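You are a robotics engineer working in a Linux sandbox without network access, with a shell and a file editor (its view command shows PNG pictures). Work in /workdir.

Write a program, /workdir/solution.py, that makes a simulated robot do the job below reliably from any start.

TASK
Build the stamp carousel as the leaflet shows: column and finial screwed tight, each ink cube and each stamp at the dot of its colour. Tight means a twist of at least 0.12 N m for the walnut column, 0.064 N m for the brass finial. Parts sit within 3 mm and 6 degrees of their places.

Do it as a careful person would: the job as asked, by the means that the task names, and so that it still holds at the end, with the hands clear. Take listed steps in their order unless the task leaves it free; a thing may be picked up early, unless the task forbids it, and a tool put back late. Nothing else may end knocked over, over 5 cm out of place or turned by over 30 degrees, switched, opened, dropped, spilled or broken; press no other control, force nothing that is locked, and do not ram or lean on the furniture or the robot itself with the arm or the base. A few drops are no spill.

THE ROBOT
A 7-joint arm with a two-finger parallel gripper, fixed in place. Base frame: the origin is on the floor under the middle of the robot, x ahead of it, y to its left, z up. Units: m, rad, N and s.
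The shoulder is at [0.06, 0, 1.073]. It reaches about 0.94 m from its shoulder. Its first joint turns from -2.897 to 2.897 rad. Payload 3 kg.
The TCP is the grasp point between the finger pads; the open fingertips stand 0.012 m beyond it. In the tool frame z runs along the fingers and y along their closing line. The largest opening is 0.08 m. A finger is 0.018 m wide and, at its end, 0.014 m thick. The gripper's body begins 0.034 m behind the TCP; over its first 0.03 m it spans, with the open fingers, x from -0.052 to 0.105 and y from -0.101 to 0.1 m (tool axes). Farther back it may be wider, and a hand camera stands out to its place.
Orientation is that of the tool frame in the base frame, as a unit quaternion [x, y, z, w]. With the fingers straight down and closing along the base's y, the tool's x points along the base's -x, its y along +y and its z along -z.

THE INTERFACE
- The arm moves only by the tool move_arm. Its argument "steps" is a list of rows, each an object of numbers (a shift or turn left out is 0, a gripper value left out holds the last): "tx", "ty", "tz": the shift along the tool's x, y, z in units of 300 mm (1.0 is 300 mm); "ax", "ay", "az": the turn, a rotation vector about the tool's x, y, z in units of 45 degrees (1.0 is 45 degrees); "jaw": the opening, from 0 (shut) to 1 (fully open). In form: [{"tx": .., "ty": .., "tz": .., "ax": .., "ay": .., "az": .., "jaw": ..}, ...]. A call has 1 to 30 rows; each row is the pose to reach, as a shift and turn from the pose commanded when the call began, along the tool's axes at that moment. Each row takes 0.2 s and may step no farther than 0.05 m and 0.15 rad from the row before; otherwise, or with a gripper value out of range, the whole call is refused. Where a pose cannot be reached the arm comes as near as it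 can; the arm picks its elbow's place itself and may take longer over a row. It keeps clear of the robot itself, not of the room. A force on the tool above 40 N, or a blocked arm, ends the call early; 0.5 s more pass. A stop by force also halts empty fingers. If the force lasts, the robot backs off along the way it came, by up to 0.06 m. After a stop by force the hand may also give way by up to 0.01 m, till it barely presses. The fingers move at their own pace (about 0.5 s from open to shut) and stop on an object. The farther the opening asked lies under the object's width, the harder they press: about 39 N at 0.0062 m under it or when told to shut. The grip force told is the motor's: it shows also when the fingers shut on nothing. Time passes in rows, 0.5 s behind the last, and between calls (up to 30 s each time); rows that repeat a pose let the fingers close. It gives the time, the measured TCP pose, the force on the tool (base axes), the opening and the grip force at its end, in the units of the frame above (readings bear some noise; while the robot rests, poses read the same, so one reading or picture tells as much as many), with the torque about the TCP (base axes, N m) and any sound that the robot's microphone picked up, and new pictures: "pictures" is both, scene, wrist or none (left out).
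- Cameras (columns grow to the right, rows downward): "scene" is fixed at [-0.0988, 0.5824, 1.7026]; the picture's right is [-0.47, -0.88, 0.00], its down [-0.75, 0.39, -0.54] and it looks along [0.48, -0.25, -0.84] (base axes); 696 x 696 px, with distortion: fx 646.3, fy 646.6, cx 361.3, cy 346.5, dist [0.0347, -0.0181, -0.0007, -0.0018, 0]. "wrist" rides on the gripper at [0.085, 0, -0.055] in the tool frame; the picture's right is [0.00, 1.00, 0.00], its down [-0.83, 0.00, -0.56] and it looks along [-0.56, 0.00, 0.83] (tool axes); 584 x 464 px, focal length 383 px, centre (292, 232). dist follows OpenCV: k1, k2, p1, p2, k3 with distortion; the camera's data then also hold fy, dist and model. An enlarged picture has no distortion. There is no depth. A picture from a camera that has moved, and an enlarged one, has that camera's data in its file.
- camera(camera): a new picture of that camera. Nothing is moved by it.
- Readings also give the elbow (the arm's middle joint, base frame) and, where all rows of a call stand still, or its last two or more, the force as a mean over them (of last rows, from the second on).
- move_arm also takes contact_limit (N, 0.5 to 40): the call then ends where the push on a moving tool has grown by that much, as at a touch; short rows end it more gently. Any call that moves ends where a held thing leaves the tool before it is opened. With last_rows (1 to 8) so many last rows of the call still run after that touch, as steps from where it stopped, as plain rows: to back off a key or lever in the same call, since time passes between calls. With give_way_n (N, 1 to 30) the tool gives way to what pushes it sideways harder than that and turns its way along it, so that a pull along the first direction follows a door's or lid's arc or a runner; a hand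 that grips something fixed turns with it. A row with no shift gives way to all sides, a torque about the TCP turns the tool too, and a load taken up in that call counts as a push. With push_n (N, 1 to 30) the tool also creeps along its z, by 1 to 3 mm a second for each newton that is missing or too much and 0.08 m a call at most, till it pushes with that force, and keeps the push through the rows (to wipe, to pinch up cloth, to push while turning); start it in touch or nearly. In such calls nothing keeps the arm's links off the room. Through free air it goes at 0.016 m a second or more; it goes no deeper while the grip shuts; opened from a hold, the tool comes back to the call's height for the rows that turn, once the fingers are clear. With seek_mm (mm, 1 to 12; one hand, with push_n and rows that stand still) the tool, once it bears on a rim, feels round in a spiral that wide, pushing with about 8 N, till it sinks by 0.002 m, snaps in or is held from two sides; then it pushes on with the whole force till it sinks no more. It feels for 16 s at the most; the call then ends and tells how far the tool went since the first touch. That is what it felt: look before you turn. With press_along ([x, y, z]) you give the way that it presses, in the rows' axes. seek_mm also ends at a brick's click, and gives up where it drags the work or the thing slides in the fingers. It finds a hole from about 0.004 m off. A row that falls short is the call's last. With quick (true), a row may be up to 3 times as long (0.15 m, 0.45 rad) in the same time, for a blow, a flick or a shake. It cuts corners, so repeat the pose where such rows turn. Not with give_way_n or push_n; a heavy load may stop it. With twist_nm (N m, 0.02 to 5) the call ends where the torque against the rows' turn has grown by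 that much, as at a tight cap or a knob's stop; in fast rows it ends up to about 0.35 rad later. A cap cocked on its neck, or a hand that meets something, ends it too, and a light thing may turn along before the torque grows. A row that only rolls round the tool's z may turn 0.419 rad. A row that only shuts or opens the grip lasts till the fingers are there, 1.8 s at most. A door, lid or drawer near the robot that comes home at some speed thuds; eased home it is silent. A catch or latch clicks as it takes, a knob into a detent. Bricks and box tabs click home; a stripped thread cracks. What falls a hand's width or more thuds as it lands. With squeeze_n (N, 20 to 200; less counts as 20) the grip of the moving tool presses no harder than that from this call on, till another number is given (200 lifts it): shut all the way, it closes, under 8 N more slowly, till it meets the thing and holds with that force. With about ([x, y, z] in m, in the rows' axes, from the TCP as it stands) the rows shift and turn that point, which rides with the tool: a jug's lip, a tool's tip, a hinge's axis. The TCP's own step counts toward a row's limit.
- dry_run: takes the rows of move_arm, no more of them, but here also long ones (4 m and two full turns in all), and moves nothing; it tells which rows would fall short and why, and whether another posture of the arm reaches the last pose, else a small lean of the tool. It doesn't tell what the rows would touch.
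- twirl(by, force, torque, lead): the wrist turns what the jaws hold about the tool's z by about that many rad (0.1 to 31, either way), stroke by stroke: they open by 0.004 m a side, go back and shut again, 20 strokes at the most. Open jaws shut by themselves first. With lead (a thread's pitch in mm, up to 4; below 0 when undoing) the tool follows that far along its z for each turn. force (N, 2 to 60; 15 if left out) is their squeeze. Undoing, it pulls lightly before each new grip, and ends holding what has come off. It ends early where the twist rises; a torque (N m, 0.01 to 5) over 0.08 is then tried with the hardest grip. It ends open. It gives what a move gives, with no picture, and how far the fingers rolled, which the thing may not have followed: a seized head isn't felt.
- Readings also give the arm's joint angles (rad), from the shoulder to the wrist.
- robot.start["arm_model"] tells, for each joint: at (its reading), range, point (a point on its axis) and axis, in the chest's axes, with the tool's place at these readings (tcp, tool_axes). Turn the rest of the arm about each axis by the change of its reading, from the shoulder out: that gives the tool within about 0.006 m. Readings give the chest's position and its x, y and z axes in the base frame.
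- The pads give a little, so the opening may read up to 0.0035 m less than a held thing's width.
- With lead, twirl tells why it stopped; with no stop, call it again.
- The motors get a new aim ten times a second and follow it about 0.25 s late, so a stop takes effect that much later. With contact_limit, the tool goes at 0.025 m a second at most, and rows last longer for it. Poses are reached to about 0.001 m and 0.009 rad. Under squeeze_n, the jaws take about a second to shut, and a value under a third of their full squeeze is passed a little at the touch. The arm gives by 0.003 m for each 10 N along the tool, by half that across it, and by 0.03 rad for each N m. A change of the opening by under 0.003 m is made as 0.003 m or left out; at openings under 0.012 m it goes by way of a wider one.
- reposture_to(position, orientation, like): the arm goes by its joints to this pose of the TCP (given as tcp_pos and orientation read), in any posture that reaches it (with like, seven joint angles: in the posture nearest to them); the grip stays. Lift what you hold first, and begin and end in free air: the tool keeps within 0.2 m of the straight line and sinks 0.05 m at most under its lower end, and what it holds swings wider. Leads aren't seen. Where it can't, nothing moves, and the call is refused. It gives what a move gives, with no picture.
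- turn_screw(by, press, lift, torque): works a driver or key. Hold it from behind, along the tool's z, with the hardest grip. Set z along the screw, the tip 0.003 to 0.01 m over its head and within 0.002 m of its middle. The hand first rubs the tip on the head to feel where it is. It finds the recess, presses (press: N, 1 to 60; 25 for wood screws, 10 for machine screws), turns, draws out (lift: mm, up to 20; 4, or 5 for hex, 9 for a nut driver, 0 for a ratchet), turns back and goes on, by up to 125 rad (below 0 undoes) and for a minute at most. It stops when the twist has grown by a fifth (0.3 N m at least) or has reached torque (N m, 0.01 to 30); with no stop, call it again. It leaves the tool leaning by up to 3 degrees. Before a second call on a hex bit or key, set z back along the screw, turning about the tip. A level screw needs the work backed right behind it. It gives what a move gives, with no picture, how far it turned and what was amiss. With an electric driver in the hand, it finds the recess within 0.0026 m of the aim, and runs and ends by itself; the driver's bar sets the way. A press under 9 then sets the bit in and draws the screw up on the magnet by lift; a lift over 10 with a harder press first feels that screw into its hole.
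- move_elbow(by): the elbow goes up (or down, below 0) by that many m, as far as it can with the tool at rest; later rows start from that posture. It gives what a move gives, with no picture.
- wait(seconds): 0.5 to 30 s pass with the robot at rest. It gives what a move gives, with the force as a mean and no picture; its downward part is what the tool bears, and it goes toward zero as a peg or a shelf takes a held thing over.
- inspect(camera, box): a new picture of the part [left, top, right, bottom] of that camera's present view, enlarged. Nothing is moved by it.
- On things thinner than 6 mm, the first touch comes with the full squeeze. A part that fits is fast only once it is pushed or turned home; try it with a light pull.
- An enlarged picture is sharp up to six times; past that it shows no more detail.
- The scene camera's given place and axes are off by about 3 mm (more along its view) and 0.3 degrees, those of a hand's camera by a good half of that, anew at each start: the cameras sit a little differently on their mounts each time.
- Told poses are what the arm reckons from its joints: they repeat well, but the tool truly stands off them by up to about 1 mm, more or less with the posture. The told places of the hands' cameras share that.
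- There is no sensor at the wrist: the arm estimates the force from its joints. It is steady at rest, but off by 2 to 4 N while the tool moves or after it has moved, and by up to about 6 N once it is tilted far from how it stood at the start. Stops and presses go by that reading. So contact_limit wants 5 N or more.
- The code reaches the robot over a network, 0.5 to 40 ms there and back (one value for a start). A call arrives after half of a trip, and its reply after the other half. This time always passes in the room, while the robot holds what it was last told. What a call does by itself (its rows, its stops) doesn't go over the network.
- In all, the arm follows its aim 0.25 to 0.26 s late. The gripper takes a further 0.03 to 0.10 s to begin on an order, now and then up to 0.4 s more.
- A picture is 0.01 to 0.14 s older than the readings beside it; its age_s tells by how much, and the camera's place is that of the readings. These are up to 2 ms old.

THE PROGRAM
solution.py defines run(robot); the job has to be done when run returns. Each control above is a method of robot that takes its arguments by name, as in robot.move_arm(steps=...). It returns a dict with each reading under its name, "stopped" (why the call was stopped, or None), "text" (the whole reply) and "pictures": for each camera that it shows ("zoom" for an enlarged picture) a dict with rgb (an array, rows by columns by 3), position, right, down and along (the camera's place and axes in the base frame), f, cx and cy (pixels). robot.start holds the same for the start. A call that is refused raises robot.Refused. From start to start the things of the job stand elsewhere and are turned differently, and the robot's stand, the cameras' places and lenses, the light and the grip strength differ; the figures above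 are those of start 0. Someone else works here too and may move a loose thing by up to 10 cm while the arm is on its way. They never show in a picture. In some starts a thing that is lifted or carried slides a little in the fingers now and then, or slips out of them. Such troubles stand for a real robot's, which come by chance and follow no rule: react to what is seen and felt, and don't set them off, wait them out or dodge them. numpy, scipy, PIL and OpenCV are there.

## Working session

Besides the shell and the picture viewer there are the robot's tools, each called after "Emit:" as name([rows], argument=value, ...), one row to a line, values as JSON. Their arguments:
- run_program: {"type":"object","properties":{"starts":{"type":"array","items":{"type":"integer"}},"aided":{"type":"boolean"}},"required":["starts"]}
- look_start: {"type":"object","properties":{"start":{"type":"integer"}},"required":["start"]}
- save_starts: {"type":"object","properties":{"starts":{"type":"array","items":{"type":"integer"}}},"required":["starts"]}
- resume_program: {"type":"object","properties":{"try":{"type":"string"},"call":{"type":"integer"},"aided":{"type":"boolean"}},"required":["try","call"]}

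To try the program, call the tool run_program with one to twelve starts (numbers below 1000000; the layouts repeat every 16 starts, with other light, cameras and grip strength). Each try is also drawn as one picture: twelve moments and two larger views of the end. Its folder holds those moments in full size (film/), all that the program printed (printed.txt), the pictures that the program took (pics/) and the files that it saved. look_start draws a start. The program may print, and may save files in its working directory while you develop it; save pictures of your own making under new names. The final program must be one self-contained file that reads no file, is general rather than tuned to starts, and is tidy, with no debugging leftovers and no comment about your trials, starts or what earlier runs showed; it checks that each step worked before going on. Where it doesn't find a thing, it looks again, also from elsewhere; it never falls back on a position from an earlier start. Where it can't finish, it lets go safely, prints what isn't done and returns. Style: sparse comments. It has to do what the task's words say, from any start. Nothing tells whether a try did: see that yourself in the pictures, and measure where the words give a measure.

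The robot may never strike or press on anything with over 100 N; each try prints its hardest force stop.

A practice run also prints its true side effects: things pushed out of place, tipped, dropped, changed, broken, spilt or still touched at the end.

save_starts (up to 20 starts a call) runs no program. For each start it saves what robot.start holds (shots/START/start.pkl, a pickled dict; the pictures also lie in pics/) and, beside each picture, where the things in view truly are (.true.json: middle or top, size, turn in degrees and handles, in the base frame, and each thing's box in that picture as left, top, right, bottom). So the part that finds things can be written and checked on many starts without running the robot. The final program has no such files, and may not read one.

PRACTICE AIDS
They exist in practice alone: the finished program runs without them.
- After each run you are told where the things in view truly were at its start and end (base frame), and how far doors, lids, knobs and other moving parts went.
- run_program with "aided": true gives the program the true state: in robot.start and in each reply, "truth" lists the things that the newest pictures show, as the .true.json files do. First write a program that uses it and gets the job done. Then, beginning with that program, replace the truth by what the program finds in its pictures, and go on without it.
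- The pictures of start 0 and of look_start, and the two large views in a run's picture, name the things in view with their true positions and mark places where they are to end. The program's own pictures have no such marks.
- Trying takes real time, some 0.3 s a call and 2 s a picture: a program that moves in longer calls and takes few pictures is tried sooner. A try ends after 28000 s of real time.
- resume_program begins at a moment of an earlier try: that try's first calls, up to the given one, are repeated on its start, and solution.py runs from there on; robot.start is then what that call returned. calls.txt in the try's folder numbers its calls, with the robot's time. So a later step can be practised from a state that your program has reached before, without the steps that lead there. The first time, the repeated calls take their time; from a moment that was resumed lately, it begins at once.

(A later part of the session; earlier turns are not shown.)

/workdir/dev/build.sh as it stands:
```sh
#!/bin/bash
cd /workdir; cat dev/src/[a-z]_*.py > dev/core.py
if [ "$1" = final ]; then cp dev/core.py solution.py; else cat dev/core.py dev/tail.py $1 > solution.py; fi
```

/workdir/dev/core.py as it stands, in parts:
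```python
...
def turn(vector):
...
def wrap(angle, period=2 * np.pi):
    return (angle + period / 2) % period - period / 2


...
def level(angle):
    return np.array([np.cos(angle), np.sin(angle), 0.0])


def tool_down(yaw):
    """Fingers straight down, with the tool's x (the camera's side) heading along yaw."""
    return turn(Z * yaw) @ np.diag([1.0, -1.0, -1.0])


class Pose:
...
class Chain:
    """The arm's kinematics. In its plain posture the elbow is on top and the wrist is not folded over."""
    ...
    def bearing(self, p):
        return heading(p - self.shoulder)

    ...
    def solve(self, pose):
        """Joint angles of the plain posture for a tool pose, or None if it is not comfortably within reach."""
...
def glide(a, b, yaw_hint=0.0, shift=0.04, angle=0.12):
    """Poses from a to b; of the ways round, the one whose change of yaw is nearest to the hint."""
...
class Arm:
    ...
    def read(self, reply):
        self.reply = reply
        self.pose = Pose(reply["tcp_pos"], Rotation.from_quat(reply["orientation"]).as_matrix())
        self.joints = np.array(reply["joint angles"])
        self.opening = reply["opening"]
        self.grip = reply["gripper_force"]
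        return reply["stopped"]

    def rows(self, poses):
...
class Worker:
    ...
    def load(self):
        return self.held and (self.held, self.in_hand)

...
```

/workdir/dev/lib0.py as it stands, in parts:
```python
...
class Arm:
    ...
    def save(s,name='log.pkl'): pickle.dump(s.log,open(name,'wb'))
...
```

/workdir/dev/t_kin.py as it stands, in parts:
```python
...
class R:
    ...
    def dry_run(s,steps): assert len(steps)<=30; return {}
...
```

View /workdir/runs/038_start74126/film.png

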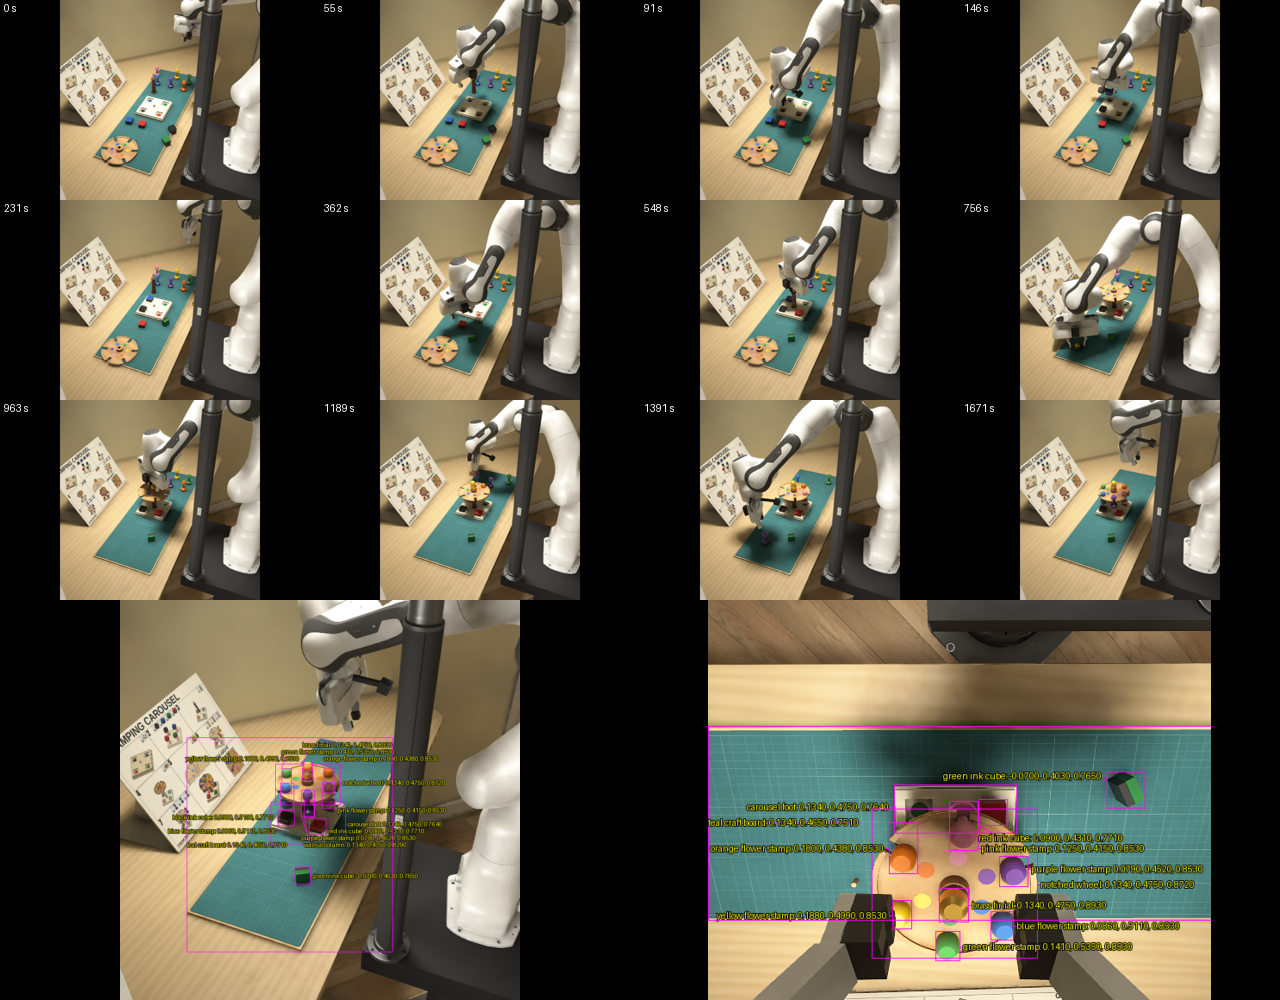

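```bash
cd /workdir; awk '{printf "%s:%s(%.1f) ", $1, substr($4,1,4), $2-p; p=$2} NR%14==0{print ""}' runs/038_start74126/calls.txt | sed -n 9,36p; grep -n repo runs/038_start74126/calls.txt; head -c 600 runs/038_start74126/calls.txt >/dev/null; ls runs/038_start74126/pics | grep png | tr '\n' ' '
```

```text
113:move(1.9) 114:dry_(0.1) 115:move(0.7) 116:move(4.3) 117:move(4.1) 118:came(0.1) 119:dry_(0.1) 120:move(4.4) 121:move(4.1) 122:came(0.0) 123:move(1.6) 124:dry_(0.1) 125:move(4.6) 126:move(4.3) 
127:move(1.3) 128:insp(0.0) 129:dry_(0.1) 130:move(3.0) 131:move(2.7) 132:insp(0.0) 133:move(1.5) 134:dry_(0.0) 135:move(0.7) 136:move(1.3) 137:move(3.2) 138:move(1.4) 139:move(1.1) 140:move(1.7) 
141:dry_(0.1) 142:move(0.9) 143:move(1.8) 144:move(0.9) 145:move(1.9) 146:move(1.3) 147:move(2.4) 148:move(4.0) 149:move(1.0) 150:move(1.9) 151:move(0.9) 152:dry_(0.1) 153:move(1.6) 154:move(1.3) 
155:came(0.0) 156:dry_(0.1) 157:move(2.5) 158:came(0.0) 159:move(1.5) 160:repo(2.7) 161:dry_(0.1) 162:move(0.7) 163:move(1.7) 164:came(0.0) 165:move(7.6) 166:dry_(0.1) 167:move(4.1) 168:move(1.5) 
169:insp(0.1) 170:dry_(0.1) 171:move(2.9) 172:move(2.7) 173:insp(0.0) 174:move(2.0) 175:dry_(0.0) 176:move(1.3) 177:move(3.2) 178:move(1.3) 179:move(1.3) 180:move(1.1) 181:move(1.7) 182:dry_(0.1) 
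183:dry_(0.1) 184:move(1.7) 185:move(1.3) 186:insp(0.0) 187:dry_(0.3) 188:move(1.3) 189:move(2.2) 190:move(1.2) 191:move(1.7) 192:move(1.2) 193:dry_(0.1) 194:dry_(0.2) 195:dry_(0.1) 196:dry_(0.1) 
197:dry_(0.1) 198:dry_(0.1) 199:dry_(0.2) 200:move(2.7) 201:repo(1.4) 202:dry_(0.1) 203:dry_(0.1) 204:dry_(0.1) 205:dry_(0.1) 206:dry_(0.1) 207:dry_(0.1) 208:dry_(0.1) 209:move(0.9) 210:move(1.9) 
211:move(0.9) 212:dry_(0.1) 213:move(2.5) 214:move(1.3) 215:came(0.0) 216:dry_(0.1) 217:move(2.5) 218:came(0.0) 219:dry_(0.1) 220:move(2.5) 221:came(0.1) 222:move(5.6) 223:dry_(0.1) 224:dry_(0.1) 
225:dry_(0.0) 226:dry_(0.1) 227:dry_(0.1) 228:dry_(0.0) 229:dry_(0.1) 230:move(1.3) 231:repo(2.1) 232:dry_(0.1) 233:dry_(0.1) 234:dry_(0.0) 235:dry_(0.1) 236:dry_(0.0) 237:dry_(0.0) 238:dry_(0.1) 
239:move(0.9) 240:move(1.9) 241:move(1.0) 242:dry_(0.0) 243:move(3.2) 244:move(2.0) 245:came(0.1) 246:dry_(0.0) 247:move(2.6) 248:came(0.0) 249:dry_(0.1) 250:move(2.5) 251:came(0.0) 252:move(5.8) 
253:dry_(0.0) 254:dry_(0.1) 255:dry_(0.0) 256:dry_(0.1) 257:dry_(0.1) 258:dry_(0.1) 259:dry_(0.1) 260:move(1.3) 261:repo(2.5) 262:dry_(0.1) 263:dry_(0.1) 264:dry_(0.0) 265:dry_(0.1) 266:dry_(0.1) 
267:dry_(0.0) 268:dry_(0.1) 269:move(1.6) 270:move(1.9) 271:move(1.0) 272:dry_(0.0) 273:move(3.4) 274:move(1.3) 275:came(0.0) 276:dry_(0.1) 277:move(2.5) 278:came(0.0) 279:dry_(0.1) 280:move(2.5) 
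281:came(0.1) 282:move(5.7) 283:dry_(0.1) 284:dry_(0.1) 285:dry_(0.0) 286:dry_(0.1) 287:dry_(0.1) 288:dry_(0.0) 289:dry_(0.1) 290:move(1.3) 291:repo(3.0) 292:dry_(0.1) 293:dry_(0.0) 294:dry_(0.1) 
295:dry_(0.0) 296:dry_(0.1) 297:dry_(0.0) 298:dry_(0.1) 299:move(0.9) 300:move(1.9) 301:move(1.0) 302:move(0.9) 303:dry_(0.0) 304:move(1.7) 305:move(1.6) 306:insp(0.0) 307:dry_(0.1) 308:move(2.9) 
309:move(2.7) 310:insp(0.0) 311:move(1.5) 312:dry_(0.0) 313:move(1.4) 314:move(3.1) 315:move(1.3) 316:move(1.3) 317:move(1.3) 318:move(1.4) 319:move(1.1) 320:move(1.7) 321:dry_(0.1) 322:move(0.9) 
323:move(1.9) 324:insp(0.0) 325:came(0.2) 326:move(2.2) 327:move(1.4) 328:move(1.3) 329:move(1.3) 330:move(1.3) 331:move(1.9) 332:move(1.2) 333:move(1.7) 334:dry_(0.0) 335:move(0.8) 336:move(2.9) 
337:move(2.7) 338:came(0.0) 339:dry_(0.1) 340:move(2.9) 341:move(2.8) 342:came(0.0) 343:move(1.5) 344:dry_(0.0) 345:move(1.0) 346:move(4.7) 347:insp(0.0) 348:dry_(0.1) 349:move(2.9) 350:move(2.7) 
351:insp(0.1) 352:move(1.5) 353:dry_(0.1) 354:move(1.3) 355:move(2.9) 356:move(1.3) 357:move(1.3) 358:move(1.4) 359:move(1.3) 360:move(1.1) 361:move(1.7) 362:dry_(0.1) 363:move(0.9) 364:move(2.9) 
365:insp(0.1) 366:came(0.1) 367:move(2.1) 368:move(1.3) 369:move(1.3) 370:move(1.3) 371:move(1.4) 372:move(2.0) 373:move(3.7) 374:move(1.4) 375:move(1.4) 376:move(1.1) 377:move(0.9) 378:dry_(0.1) 
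379:move(0.7) 380:move(4.5) 381:move(1.3) 382:move(1.3) 383:twir(30.4) 384:move(0.9) 385:dry_(0.1) 386:move(0.7) 387:move(3.7) 388:move(3.5) 389:move(1.3) 390:move(1.4) 391:move(1.3) 392:twir(38.7) 
393:move(0.9) 394:dry_(0.1) 395:move(0.7) 396:move(1.5) 397:move(1.3) 398:move(1.3) 399:move(1.3) 400:move(1.4) 401:move(1.3) 402:twir(16.9) 403:move(0.9) 404:dry_(0.1) 405:move(0.7) 406:move(4.6) 
407:move(1.3) 408:move(1.3) 409:move(1.3) 410:twir(12.8) 411:move(1.0) 412:move(1.7) 413:dry_(0.0) 414:move(1.0) 415:move(2.9) 416:move(2.7) 417:came(0.0) 418:dry_(0.1) 419:move(2.9) 420:move(2.7) 
421:came(0.0) 422:move(1.7) 423:dry_(0.1) 424:move(4.3) 425:move(1.5) 426:insp(0.0) 427:dry_(0.2) 428:move(1.0) 429:move(4.5) 430:move(1.5) 431:insp(0.0) 432:move(2.2) 433:dry_(0.0) 434:move(1.4) 
435:move(2.9) 436:move(1.3) 437:move(1.3) 438:move(1.1) 439:move(1.8) 440:dry_(0.0) 441:move(1.5) 442:move(4.4) 443:insp(0.0) 444:move(3.0) 445:move(1.3) 446:move(1.3) 447:move(1.3) 448:move(1.4) 
449:move(4.4) 450:move(1.1) 451:move(1.9) 452:move(2.2) 453:repo(4.7) 454:dry_(0.0) 455:move(0.7) 456:move(1.5) 457:came(0.1) 458:dry_(0.0) 459:move(3.0) 460:move(2.7) 461:came(0.0) 462:move(4.0) 
463:dry_(0.1) 464:move(4.9) 465:move(5.0) 466:move(1.5) 467:insp(0.0) 468:dry_(0.1) 469:move(2.9) 470:move(2.7) 471:insp(0.0) 472:move(2.8) 473:dry_(0.0) 474:move(1.3) 475:move(3.0) 476:move(1.3) 
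477:move(1.1) 478:move(1.7) 479:dry_(1.5) 480:dry_(0.1) 481:move(1.5) 482:move(3.6) 483:move(2.2) 484:insp(0.0) 485:dry_(0.6) 486:dry_(0.0) 487:move(4.6) 488:move(1.3) 489:move(2.1) 490:move(1.1) 
491:move(2.0) 492:move(1.3) 493:move(3.2) 494:repo(2.6) 495:dry_(0.0) 496:move(1.6) 497:move(1.5) 498:insp(0.1) 499:dry_(0.0) 500:move(3.0) 501:move(2.7) 502:insp(0.0) 503:move(1.7) 504:dry_(0.0) 
160:160 230.9 s reposture_to
201:201 280.5 s reposture_to
231:231 303.6 s reposture_to
261:261 328.4 s reposture_to
291:291 353.9 s reposture_to
453:453 668.5 s reposture_to
494:494 736.6 s reposture_to
600:600 1026.6 s reposture_to
686:686 1157.4 s reposture_to
768:768 1273.6 s reposture_to
000_scene.png 000_wrist.png 002_zoom.png 003_zoom.png 008_wrist.png 011_wrist.png 015_wrist.png 016_zoom.png 022_wrist.png 026_wrist.png 031_wrist.png 036_wrist.png 040_wrist.png 045_wrist.png 049_wrist.png 050_zoom.png 059_zoom.png 064_zoom.png 080_zoom.png 081_wrist.png 097_wrist.png 1000_zoom.png 1004_zoom.png 1021_zoom.png 1022_wrist.png 102_wrist.png 1036_wrist.png 1040_wrist.png 1045_zoom.png 1049_zoom.png 1062_zoom.png 1063_wrist.png 1082_wrist.png 1086_wrist.png 108_zoom.png 1091_wrist.png 1095_wrist.png 1100_wrist.png 113_zoom.png 127_zoom.png 128_wrist.png 142_wrist.png 147_wrist.png 154_zoom.png 159_zoom.png 186_wrist.png 189_wrist.png 196_wrist.png 202_zoom.png 206_zoom.png 220_zoom.png 251_wrist.png 254_wrist.png 257_wrist.png 282_wrist.png 285_wrist.png 288_wrist.png 313_wrist.png 316_wrist.png 320_wrist.png 346_zoom.png 350_zoom.png 365_zoom.png 366_wrist.png 380_wrist.png 384_wrist.png 389_zoom.png 393_zoom.png 408_zoom.png 409_wrist.png 464_wrist.png 469_wrist.png 474_zoom.png 479_zoom.png 492_zoom.png 506_wrist.png 510_wrist.png 517_zoom.png 521_zoom.png 535_zoom.png 549_zoom.png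 553_zoom.png 569_zoom.png 580_zoom.png 584_zoom.png 599_zoom.png 600_wrist.png 661_wrist.png 665_wrist.png 671_zoom.png 675_zoom.png 690_zoom.png 691_wrist.png 709_wrist.png 713_wrist.png 719_zoom.png 723_zoom.png 736_zoom.png 737_wrist.png 749_wrist.png 753_wrist.png 759_zoom.png 763_zoom.png 779_zoom.png 780_wrist.png 798_wrist.png 802_wrist.png 807_zoom.png 811_zoom.png 833_wrist.png 836_wrist.png 839_wrist.png 845_zoom.png 851_zoom.png 868_zoom.png 880_zoom.png 884_zoom.png 899_zoom.png 911_zoom.png 915_zoom.png 928_zoom.png 929_wrist.png 943_wrist.png 947_wrist.png 952_zoom.png 957_zoom.png 975_wrist.png 978_wrist.png 989_wrist.png 992_wrist.png 995_wrist.png 
```

```bash
cd /workdir && cat > solution.py <<'E'
def run(robot):
    print(robot.start["text"])
    print({k: v for k, v in robot.start.items() if k not in ("text", "pictures", "arm_model")})
E
grep -h "DRY\|REFUSED" runs/*/log.txt | sed 's/^ *[0-9]* *[0-9.]* *//' | sed 's/[0-9.]\+/N/g' | cut -c1-170 | sort | uniq -c | sort -rn | head -30; for f in runs/*/log.txt; do n=$(grep -c "DRY\|REFUSED" $f); [ $n -gt 0 ] && echo $f $n; done; for s in $(seq 0 15); do python3 -c "
import json,glob
f=glob.glob('/workdir/runs/03[78]_start%d/pics/000_scene.json'%(60000+1009*$s))[0]; j=json.load(open(f)); print($s,j['position'],j['along'])"; done
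```

```text
     84 DRY would fall short: row N, N, N, N, N (row N: the arm would meet the robot's body; short by N m and N rad; another posture of the arm reache
     66 DRY would fall short: row N, N, N, N, N (row N: joint N at its end (N is at the shoulder); short by N m and N rad; another posture of the arm 
     60 DRY would fall short: row N, N, N, N, N, N (row N: joint N at its end (N is at the shoulder); short by N m and N rad; another posture of the 
     54 DRY would fall short: row N, N, N, N, N, N (row N: the arm would meet the robot's body; short by N m and N rad; another posture of the arm re
     54 DRY would fall short: row N, N, N, N (row N: the arm would meet the robot's body; short by N m and N rad; another posture of the arm reaches th
     23 DRY would fall short: row N, N, N, N, N (row N: joint N at its end (N is at the shoulder); short by N m and N rad; another posture of the ar
     18 DRY would fall short: row N, N, N, N, N (row N: joint N, N at its end (N is at the shoulder); short by N m and N rad; another posture of the
     18 DRY would fall short: row N, N, N, N (row N: joint N at its end (N is at the shoulder); short by N m and N rad; another posture of the arm re
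     16 DRY would fall short: row N, N, N, N, N, N (row N: joint N at its end (N is at the shoulder); short by N m and N rad; another posture of th
     12 DRY would fall short: row N, N, N, N, N, N, N (row N: joint N, N at its end (N is at the shoulder); short by N m and N rad; another postur
     12 DRY would fall short: row N, N, N, N, N (row N: joint N at its end (N is at the shoulder); short by N m and N rad; another posture of the arm r
     11 DRY would fall short: row N, N, N, N, N (row N: joint N at its end (N is at the shoulder); short by N m and N rad; another posture of the arm
     10 DRY would fall short: row N, N, N, N, N, N, N, N (row N: joint N at its end (N is at the shoulder); short by N m and N rad; another postu
      9 DRY would fall short: row N, N, N, N, N, N, N (row N: joint N at its end (N is at the shoulder); short by N m and N rad; another posture o
      9 DRY would fall short: row N, N, N (row N: joint N at its end (N is at the shoulder); short by N m and N rad; another posture of the arm reache
      8 DRY would fall short: row N, N, N, N, N, N (row N: joint N, N at its end (N is at the shoulder); short by N m and N rad; another posture of
      8 DRY would fall short: row N, N, N, N (row N: joint N at its end (N is at the shoulder); short by N m and N rad; another posture of the arm reac
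      6 REFUSED move_arm row N steps farther than a row can; nothing moved
      6 DRY would fall short: row N, N, N, N (row N: joint N, N at its end (N is at the shoulder); short by N m and N rad; another posture of the arm
      6 DRY would fall short: row N, N, N, N (row N: joint N at its end (N is at the shoulder); short by N m and N rad; another posture of the arm rea
      5 DRY would fall short: row N, N, N, N, N, N, N, N, N, N (row N: joint N at its end (N is at the shoulder); short by N m and N rad; anoth
      5 DRY would fall short: row N, N, N, N, N, N (row N: joint N at its end (N is at the shoulder); short by N m and N rad; another posture of the a
      4 DRY would fall short: row N, N, N, N, N, N, N, N, N, N, N, N (row N: joint N at its end (N is at the shoulder); short by N m and N ra
      4 DRY would fall short: row N, N, N, N, N, N (row N: the arm would meet the robot's body; short by N m and N rad; another posture of the arm rea
      4 DRY would fall short: row N, N, N, N, N (row N: the arm would meet the robot's body; short by N m and N rad; another posture of the arm reaches
      4 DRY would fall short: row N, N, N, N, N (row N: joint N at its end (N is at the shoulder); short by N m and N rad; another posture of the arm re
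      4 DRY would fall short: row N, N, N (row N: the arm would meet the robot's body; short by N m and N rad; another posture of the arm reaches the 
      3 DRY would fall short: row N, N, N, N, N, N, N, N, N, N, N (row N: joint N at its end (N is at the shoulder); short by N m and N rad; a
      3 DRY would fall short: row N, N, N, N, N, N, N, N, N (row N: joint N, N at its end (N is at the shoulder); short by N m and N rad; anothe
      3 DRY would fall short: row N, N, N, N, N, N (row N: the arm would meet the robot's body; short by N m and N rad; another posture of the arm 
runs/015_start1/log.txt 7
runs/019_start11/log.txt 94
runs/019_start12/log.txt 90
runs/019_start13/log.txt 105
runs/019_start2/log.txt 77
runs/019_start7/log.txt 91
runs/019_start8/log.txt 91
runs/022_start5004/log.txt 1
0 [-0.2412, 0.6294, 1.5473] [0.6166, -0.3133, -0.7222]
1 [-0.1614, 0.431, 1.6824] [0.5681, -0.1498, -0.8092]
2 [0.9944, -0.0002, 1.5062] [-0.6062, 0.4946, -0.6228]
3 [1.0191, 0.2686, 1.4989] [-0.7053, 0.2872, -0.6481]
4 [1.105, 0.1685, 1.4761] [-0.7461, 0.2769, -0.6055]
5 [0.9499, 0.205, 1.6683] [-0.5351, 0.344, -0.7716]
6 [1.2726, 0.0026, 1.6451] [-0.6894, 0.4425, -0.5736]
7 [0.9262, 0.1246, 1.4922] [-0.6547, 0.4619, -0.5983]
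8 [1.2832, 0.1366, 1.7485] [-0.7163, 0.3091, -0.6256]
9 [0.7526, -0.2009, 1.9243] [-0.4088, 0.4946, -0.767]
10 [1.0314, 0.0225, 1.4789] [-0.6485, 0.4662, -0.6018]
11 [0.8312, 0.0928, 1.6391] [-0.4618, 0.4428, -0.7685]
12 [0.9048, 0.376, 1.6668] [-0.5841, 0.2027, -0.786]
13 [0.8292, 0.2195, 1.6946] [-0.4911, 0.2936, -0.8201]
14 [-0.8564, 0.0322, 1.6737] [0.7265, 0.2835, -0.626]
15 [0.1589, -0.7303, 1.6151] [0.3671, 0.5836, -0.7243]
```

Emit:
resume_program(try="038_start74126", call=193)

```text
start 74126: the program ran to its end; ended at 275 s after 0 calls; force stops 0; side effects: none; picture: runs/039_start74126/film.png
truly, at the start (base frame, m): carousel foot middle [0.134, 0.475, 0.764], turned 0.0 degrees; red ink cube middle [-0.001, 0.48, 0.759], turned 8.0 degrees; green ink cube middle [-0.056, 0.334, 0.759], turned 137.0 degrees; blue ink cube middle [-0.001, 0.55, 0.759], turned 8.0 degrees; black ink cube middle [0.023, 0.335, 0.759], turned 47.0 degrees; notched wheel middle [-0.178, 0.508, 0.759], turned -105.0 degrees; pink flower stamp middle [0.438, 0.586, 0.781], turned -158.0 degrees; orange flower stamp middle [0.349, 0.385, 0.781], turned 0.0 degrees; yellow flower stamp middle [0.449, 0.46, 0.781], turned 0.0 degrees; green flower stamp middle [0.423, 0.378, 0.781], turned 144.0 degrees; blue flower stamp middle [0.349, 0.545, 0.781], turned 0.0 degrees; purple flower stamp middle [0.354, 0.465, 0.781], turned 0.0 degrees; walnut column middle [0.269, 0.535, 0.811], turned 0.0 degrees; brass finial middle [0.251, 0.291, 0.75], turned -124.0 degrees; teal craft board middle [0.134, 0.465, 0.751], turned 0.0 degrees
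truly, at the end (base frame, m): carousel foot middle [0.134, 0.475, 0.764], turned 0.0 degrees; red ink cube middle [-0.001, 0.48, 0.759], turned 8.0 degrees; green ink cube middle [-0.07, 0.402, 0.765], turned 120.0 degrees; black ink cube middle [0.091, 0.519, 0.771], turned 0.0 degrees; notched wheel middle [-0.178, 0.508, 0.759], turned -105.0 degrees; pink flower stamp middle [0.438, 0.586, 0.781], turned -159.0 degrees; yellow flower stamp middle [0.449, 0.46, 0.781], turned 0.0 degrees; brass finial middle [0.251, 0.291, 0.75], turned -124.0 degrees; teal craft board middle [0.134, 0.465, 0.751], turned 0.0 degrees
would fall short: row 19, 20, 21, 22, 23, 24, 25, 26, 27, 28 (row 19: the arm would meet the robot's body; short by 0.002 m and 0.227 rad; no clear posture reaches the last pose from here; it does with the tool turned by [-0.192, 0.122, -0.14] rad about the base axes)
{'stopped': None, 'clock': 275.4, 'tcp_pos': [-0.0754, 0.3995, 0.8332], 'orientation': [-0.262, 0.965, 0.006, 0.016], 'contact_force': [-0.5, 0.9, -0.7], 'torque': [-0.19, -0.03, -0.09], 'opening': 0.08, 'gripper_force': 0.0, 'joint angles': [1.99, 0.143, -0.089, 2.66, -0.059, 0.33, 1.428], 'elbow': [0.0151, 0.119, 1.3741], 'out of reach, approached as far as the arm can': "row 19, 20, 21, 22, 23, 24, 25, 26, 27, 28 (row 19: the arm would meet the robot's body; short by 0.002 m and 0.227 rad; no clear posture reaches the last pose from here; it does with the tool turned by [-0.192, 0.122, -0.14] rad about the base axes)", 'chest position': [-0.0001, -0.0001, 1.0729], 'chest axes': [[1.0, 0.0, 0.0], [0.0, 1.0, 0.0], [0.0, 0.0, 1.0]], 'would fall short': "row 19, 20, 21, 22, 23, 24, 25, 26, 27, 28 (row 19: the arm would meet the robot's body; short by 0.002 m and 0.227 rad; no clear posture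 reaches the last pose from here; it does with the tool turned by [-0.192, 0.122, -0.14] rad about the base axes)"}
```

Emit:
resume_program(try="038_start74126", call=202)

```text
start 74126: the program ran to its end; ended at 280 s after 0 calls; force stops 0; side effects: none; picture: runs/040_start74126/film.png
truly, at the start (base frame, m): carousel foot middle [0.134, 0.475, 0.764], turned 0.0 degrees; red ink cube middle [-0.001, 0.48, 0.759], turned 8.0 degrees; green ink cube middle [-0.056, 0.334, 0.759], turned 137.0 degrees; blue ink cube middle [-0.001, 0.55, 0.759], turned 8.0 degrees; black ink cube middle [0.023, 0.335, 0.759], turned 47.0 degrees; notched wheel middle [-0.178, 0.508, 0.759], turned -105.0 degrees; pink flower stamp middle [0.438, 0.586, 0.781], turned -158.0 degrees; orange flower stamp middle [0.349, 0.385, 0.781], turned 0.0 degrees; yellow flower stamp middle [0.449, 0.46, 0.781], turned 0.0 degrees; green flower stamp middle [0.423, 0.378, 0.781], turned 144.0 degrees; blue flower stamp middle [0.349, 0.545, 0.781], turned 0.0 degrees; purple flower stamp middle [0.354, 0.465, 0.781], turned 0.0 degrees; walnut column middle [0.269, 0.535, 0.811], turned 0.0 degrees; brass finial middle [0.251, 0.291, 0.75], turned -124.0 degrees; teal craft board middle [0.134, 0.465, 0.751], turned 0.0 degrees
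truly, at the end (base frame, m): carousel foot middle [0.134, 0.475, 0.764], turned 0.0 degrees; red ink cube middle [-0.001, 0.48, 0.759], turned 8.0 degrees; green ink cube middle [-0.07, 0.402, 0.765], turned 120.0 degrees; blue ink cube middle [0.178, 0.519, 0.771], turned -90.0 degrees; black ink cube middle [0.091, 0.519, 0.771], turned 0.0 degrees; notched wheel middle [-0.178, 0.508, 0.759], turned -105.0 degrees; pink flower stamp middle [0.438, 0.586, 0.781], turned -159.0 degrees; orange flower stamp middle [0.349, 0.385, 0.781], turned 0.0 degrees; yellow flower stamp middle [0.449, 0.46, 0.781], turned 0.0 degrees; green flower stamp middle [0.423, 0.378, 0.781], turned 144.0 degrees; blue flower stamp middle [0.349, 0.545, 0.781], turned 0.0 degrees; purple flower stamp middle [0.354, 0.465, 0.781], turned 0.0 degrees; walnut column middle [0.269, 0.535, 0.811], turned 0.0 degrees; brass finial middle [0.251, 0.291, 0.75], turned -124.0 degrees; teal craft board middle [0.134, 0.465, 0.751], turned 0.0 degrees
would fall short: row 9, 10, 11, 12, 13, 14, 15, 16, 17, 18, 19, 20, 21, 22, 23, 24, 25, 26, 27, 28 (row 9: the arm would meet the robot's body; short by 0.006 m and 0.157 rad; no clear posture reaches the last pose from here; it does with the tool turned by [-0.192, 0.122, -0.14] rad about the base axes)
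{'stopped': None, 'clock': 280.2, 'tcp_pos': [-0.1662, 0.469, 1.0497], 'orientation': [-0.378, 0.926, -0.001, 0.0], 'contact_force': [-0.9, 2.2, -0.7], 'torque': [-0.1, -0.14, 0.08], 'opening': 0.08, 'gripper_force': 0.0, 'joint angles': [2.033, -0.056, -0.014, 2.192, -0.002, 1.007, 1.246], 'elbow': [0.0321, 0.059, 1.3931], 'out of reach, approached as far as the arm can': "row 9, 10, 11, 12, 13, 14, 15, 16, 17, 18, 19, 20, 21, 22, 23, 24, 25, 26, 27, 28 (row 9: the arm would meet the robot's body; short by 0.006 m and 0.157 rad; no clear posture reaches the last pose from here; it does with the tool turned by [-0.192, 0.122, -0.14] rad about the base axes)", 'chest position': [-0.0001, -0.0001, 1.0729], 'chest axes': [[1.0, 0.0, 0.0], [0.0, 1.0, 0.0], [0.0, 0.0, 1.0]], 'would fall short': "row 9, 10, 11, 12, 13, 14, 15, 16, 17, 18, 19, 20, 21, 22, 23, 24, 25, 26, 27, 28 (row 9: the arm would meet the robot's body; short by 0.006 m and 0.157 rad; no clear posture reaches the last pose from here; it does with the tool turned by [-0.192, 0.122, -0.14] rad about the base axes)"}
```

```bash
cd /workdir && dev/build.sh final && md5sum solution.py
```

```text
a7bd4061f4b79a2f161e190a15a4018c  solution.py
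```

```bash
cd /workdir && python3 - <<'E'
from PIL import Image, ImageDraw
import glob
W=Image.new('RGB',(4*400,4*400))
for s in range(16):
    f=glob.glob('runs/03[78]_start%d/pics/000_scene.png'%(60000+1009*s))[0]
    im=Image.open(f).convert('RGB').resize((400,400)); ImageDraw.Draw(im).text((4,4),str(s),fill=(255,255,0))
    W.paste(im,((s%4)*400,(s//4)*400))
W.save('/tmp/own_scenes.jpg',quality=88)
E
grep -l "meet the robot" runs/*/log.txt; grep -h "meet the robot" runs/015_start1/log.txt runs/019_start11/log.txt | head -5; grep -n "DRY" -A1 runs/022_start5004/log.txt | head
```

```text
runs/011_start9/log.txt
runs/017_start14/log.txt
runs/019_start11/log.txt
runs/019_start12/log.txt
runs/019_start13/log.txt
runs/019_start2/log.txt
runs/019_start7/log.txt
runs/019_start8/log.txt
 887 1362.7     DRY would fall short: row 15, 16, 17, 18, 19, 20 (row 15: the arm would meet the robot's body; short by 0.0 m and 2.042 rad; another posture of the arm re
 888 1362.7     DRY would fall short: row 15, 16, 17, 18, 19, 20 (row 15: the arm would meet the robot's body; short by 0.0 m and 2.042 rad; another posture of the arm re
 889 1362.7     DRY would fall short: row 16, 17, 18, 19, 20, 21 (row 16: the arm would meet the robot's body; short by 0.0 m and 1.92 rad; another posture of the arm rea
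```

View /tmp/own_scenes.jpg

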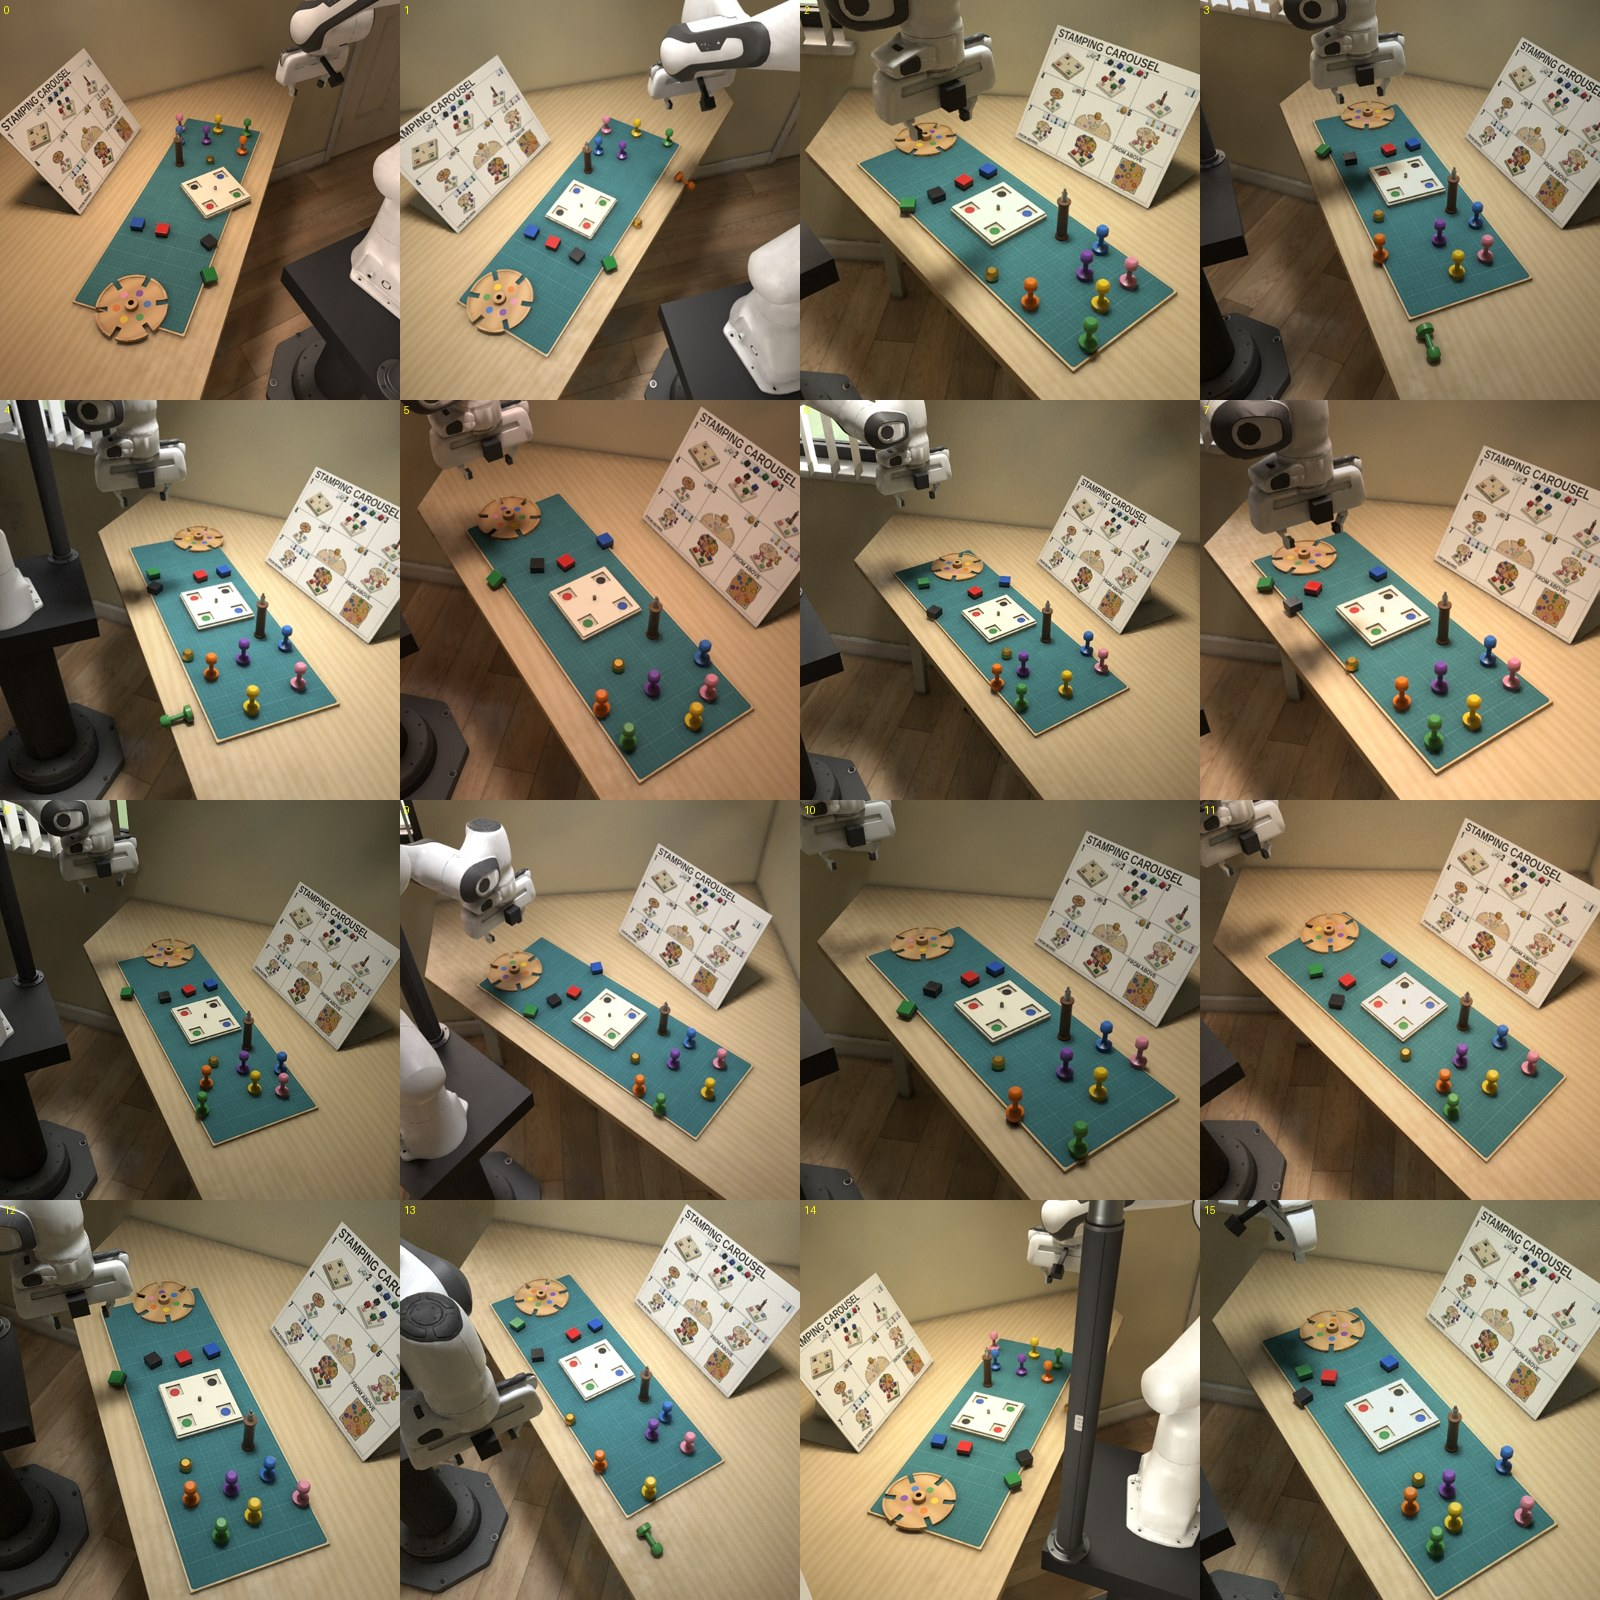

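```bash
cd /workdir && python3 - <<'E'
import json,glob,numpy as np
for s,(u,v) in {14:(270,348),4:(62,155),8:(28,178),9:(38,240)}.items():
    j=json.load(open(glob.glob('runs/03[78]_start%d/pics/000_scene.json'%(60000+1009*s))[0]))
    k=696/400; f=j.get('f') or j['fx']
    r=np.array(j['along'])+np.array(j['right'])*(u*k-j['cx'])/f+np.array(j['down'])*(v*k-j['cy'])/f
    p=np.array(j['position']); print(s,np.round(p+r*(0.75-p[2])/r[2],3))
E
cat > dev/x_mast.py <<'E'

def run(robot):
    import pickle, time
    arm = Arm.__new__(Arm); arm.robot = robot
    arm.chain = Chain(pickle.load(open("/workdir/dev/start14.pk", "rb")))
    arm.read(robot.start)
    rng = np.random.default_rng(0); out = []
    t = time.time()
    while len(out) < 500:
        p = np.array([rng.uniform(-0.27, 0.3), rng.uniform(0.27, 0.6), rng.uniform(0.77, 0.9)])
        R = turn(level(rng.uniform(0, 6.3)) * rng.uniform(0, 1.0)) @ tool_down(rng.uniform(0, 6.3))
        pose = Pose(p, R); q = arm.chain.solve(pose)
        if q is None: continue
        one = robot.dry_run(steps=arm.rows([pose]))["text"]
        chain = arm.chain
        roll = q[6] - arm.joints[6] - 0.5 * (arm.joints[4] - q[4])
        hint = wrap(chain.bearing(p) - chain.bearing(arm.pose.p)) - roll
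        way = glide(arm.pose, pose, hint)
        many = robot.dry_run(steps=arm.rows(way[::-(len(way) // 30 + 1)][::-1]))["text"]
        out.append((p, R, q, one, many))
    print(time.time() - t)
    pickle.dump(out, open("mast.pk", "wb"))
E
ls shots 2>/dev/null | head -30
```

```text
14 [-0.186  0.159  0.75 ]
4 [-0.146  0.168  0.75 ]
8 [-0.174  0.164  0.75 ]
9 [-0.129  0.162  0.75 ]
0
1
10
11
12
13
14
15
2
3
4
5
6
7
8
9
```

```bash
cd /workdir && python3 - <<'E'
import pickle
s=pickle.load(open('shots/14/start.pkl','rb'))
s={k:v for k,v in s.items() if k in('arm_model','chest position','chest axes','tcp_pos','orientation')}
open('dev/x_mast.py','w').write(open('dev/x_mast.py').read() if False else '') if False else None
print(s)
open('dev/start14.txt','w').write(repr(s))
E
python3 - <<'E'
p='/workdir/dev/x_mast.py'; s=open(p).read()
s=s.replace('pickle.load(open("/workdir/dev/start14.pk", "rb"))',open('/workdir/dev/start14.txt').read())
open(p,'w').write(s)
E
cd /workdir; cat dev/core.py dev/x_mast.py > solution.py; python3 -m py_compile solution.py
```

```text
{'tcp_pos': [0.2496, 0.4026, 1.0554], 'orientation': [0.0, 1.0, 0.0, 0.0], 'chest position': [0.0, 0.0, 1.0729], 'chest axes': [[1.0, 0.0, 0.0], [0.0, 1.0, 0.0], [0.0, 0.0, 1.0]], 'arm_model': {'at': [1.12172, -0.28938, 0.00873, 2.42828, 0.00262, 1.00234, 1.1294], 'range': [[-2.86234, 2.86234], [-1.72788, 1.72788], [-2.86234, 2.86234], [0.10472, 3.03687], [-2.86234, 2.86234], [-0.57596, 3.12414], [-3.64774, 2.07694]], 'point': [[0.06, 0.0, 0.0], [0.06, 0.0, 0.0], [0.0208, -0.0812, 0.3029], [0.0545, -0.0097, 0.3264], [0.2119, 0.3231, 0.1894], [0.2119, 0.3231, 0.1894], [0.2495, 0.4026, 0.0824]], 'axis': [[0.0, 0.0, 1.0], [-0.9008, 0.4342, 0.0], [-0.1239, -0.2571, 0.9584], [-0.9044, 0.4266, -0.0025], [0.3608,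 0.7618, -0.538], [-0.9038, 0.4279, -0.0003], [0.0004, 0.0003, -1.0]], 'slides': [False, False, False, False, False, False, False], 'tcp': [0.2496, 0.4027, -0.0176], 'tool_axes': [[-1.0, 0.0008, -0.0004], [0.0008, 1.0, 0.0003], [0.0004, 0.0003, -1.0]]}}
```

Emit:
resume_program(try="038_start74126", call=202)

```text
start 74126: the program ran to its end; ended at 301 s after 1000 calls; force stops 0; side effects: none; picture: runs/041_start74126/film.png
truly, at the start (base frame, m): carousel foot middle [0.134, 0.475, 0.764], turned 0.0 degrees; red ink cube middle [-0.001, 0.48, 0.759], turned 8.0 degrees; green ink cube middle [-0.056, 0.334, 0.759], turned 137.0 degrees; blue ink cube middle [-0.001, 0.55, 0.759], turned 8.0 degrees; black ink cube middle [0.023, 0.335, 0.759], turned 47.0 degrees; notched wheel middle [-0.178, 0.508, 0.759], turned -105.0 degrees; pink flower stamp middle [0.438, 0.586, 0.781], turned -158.0 degrees; orange flower stamp middle [0.349, 0.385, 0.781], turned 0.0 degrees; yellow flower stamp middle [0.449, 0.46, 0.781], turned 0.0 degrees; green flower stamp middle [0.423, 0.378, 0.781], turned 144.0 degrees; blue flower stamp middle [0.349, 0.545, 0.781], turned 0.0 degrees; purple flower stamp middle [0.354, 0.465, 0.781], turned 0.0 degrees; walnut column middle [0.269, 0.535, 0.811], turned 0.0 degrees; brass finial middle [0.251, 0.291, 0.75], turned -124.0 degrees; teal craft board middle [0.134, 0.465, 0.751], turned 0.0 degrees
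truly, at the end (base frame, m): carousel foot middle [0.134, 0.475, 0.764], turned 0.0 degrees; red ink cube middle [-0.001, 0.48, 0.759], turned 8.0 degrees; green ink cube middle [-0.07, 0.402, 0.765], turned 120.0 degrees; blue ink cube middle [0.178, 0.519, 0.771], turned -90.0 degrees; black ink cube middle [0.091, 0.519, 0.771], turned 0.0 degrees; notched wheel middle [-0.178, 0.508, 0.759], turned -105.0 degrees; pink flower stamp middle [0.438, 0.586, 0.781], turned -159.0 degrees; orange flower stamp middle [0.349, 0.385, 0.781], turned 0.0 degrees; yellow flower stamp middle [0.449, 0.46, 0.781], turned 0.0 degrees; green flower stamp middle [0.423, 0.378, 0.781], turned 144.0 degrees; blue flower stamp middle [0.349, 0.545, 0.781], turned 0.0 degrees; purple flower stamp middle [0.354, 0.465, 0.781], turned 0.0 degrees; walnut column middle [0.269, 0.535, 0.811], turned 0.0 degrees; brass finial middle [0.251, 0.291, 0.75], turned -124.0 degrees; teal craft board middle [0.134, 0.465, 0.751], turned 0.0 degrees
124.35339903831482
```

```bash
cd /workdir && dev/build.sh final && cd dev && cat > t_mast.py <<'E'
from rp import *
import re,collections
D=pickle.load(open(sorted(glob.glob('/workdir/runs/*/mast.pk'))[-1],'rb'))
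def cls(t):
    if 'fall short' not in t: return 'ok'
    return ('body' if 'body' in t else 'joint' if 'at its end' in t else 'other')+'/'+('noclear' if 'no clear' in t else 'another' if 'another posture' in t else '?')
print(collections.Counter((cls(d[3]),cls(d[4])) for d in D).most_common())
print(collections.Counter(re.sub(r'-?[0-9.]+','N',d[3]) for d in D).most_common())
E
python3 t_mast.py
```

```text
[(('ok', 'ok'), 353), (('body/another', 'ok'), 69), (('body/another', 'body/another'), 36), (('joint/another', 'ok'), 29), (('body/noclear', 'body/noclear'), 9), (('ok', 'body/another'), 3), (('joint/noclear', 'ok'), 1)]
[('every row is in reach', 356), ("would fall short: row N (row N: the arm would meet the robot's body; short by N m and N rad; another posture of the arm reaches the last pose)", 105), ('would fall short: row N (row N: joint N at its end (N is at the shoulder); short by N m and N rad; another posture of the arm reaches the last pose)', 20), ('would fall short: row N (row N: joint N, N at its end (N is at the shoulder); short by N m and N rad; another posture of the arm reaches the last pose)', 9), ("would fall short: row N (row N: the arm would meet the robot's body; short by N m and N rad; no clear posture reaches the last pose from here; it does with the tool turned by [N, N, N] rad about the base axes)", 8), ("would fall short: row N (row N: the arm would meet the robot's body; short by N m and N rad; no clear posture reaches the last pose from here)", 1), ('would fall short: row N (row N: joint N at its end (N is at the shoulder); short by N m and N rad; no clear posture reaches the last pose from here; it does with the tool turned by [N, N, N] rad about the base axes)', 1)]
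```

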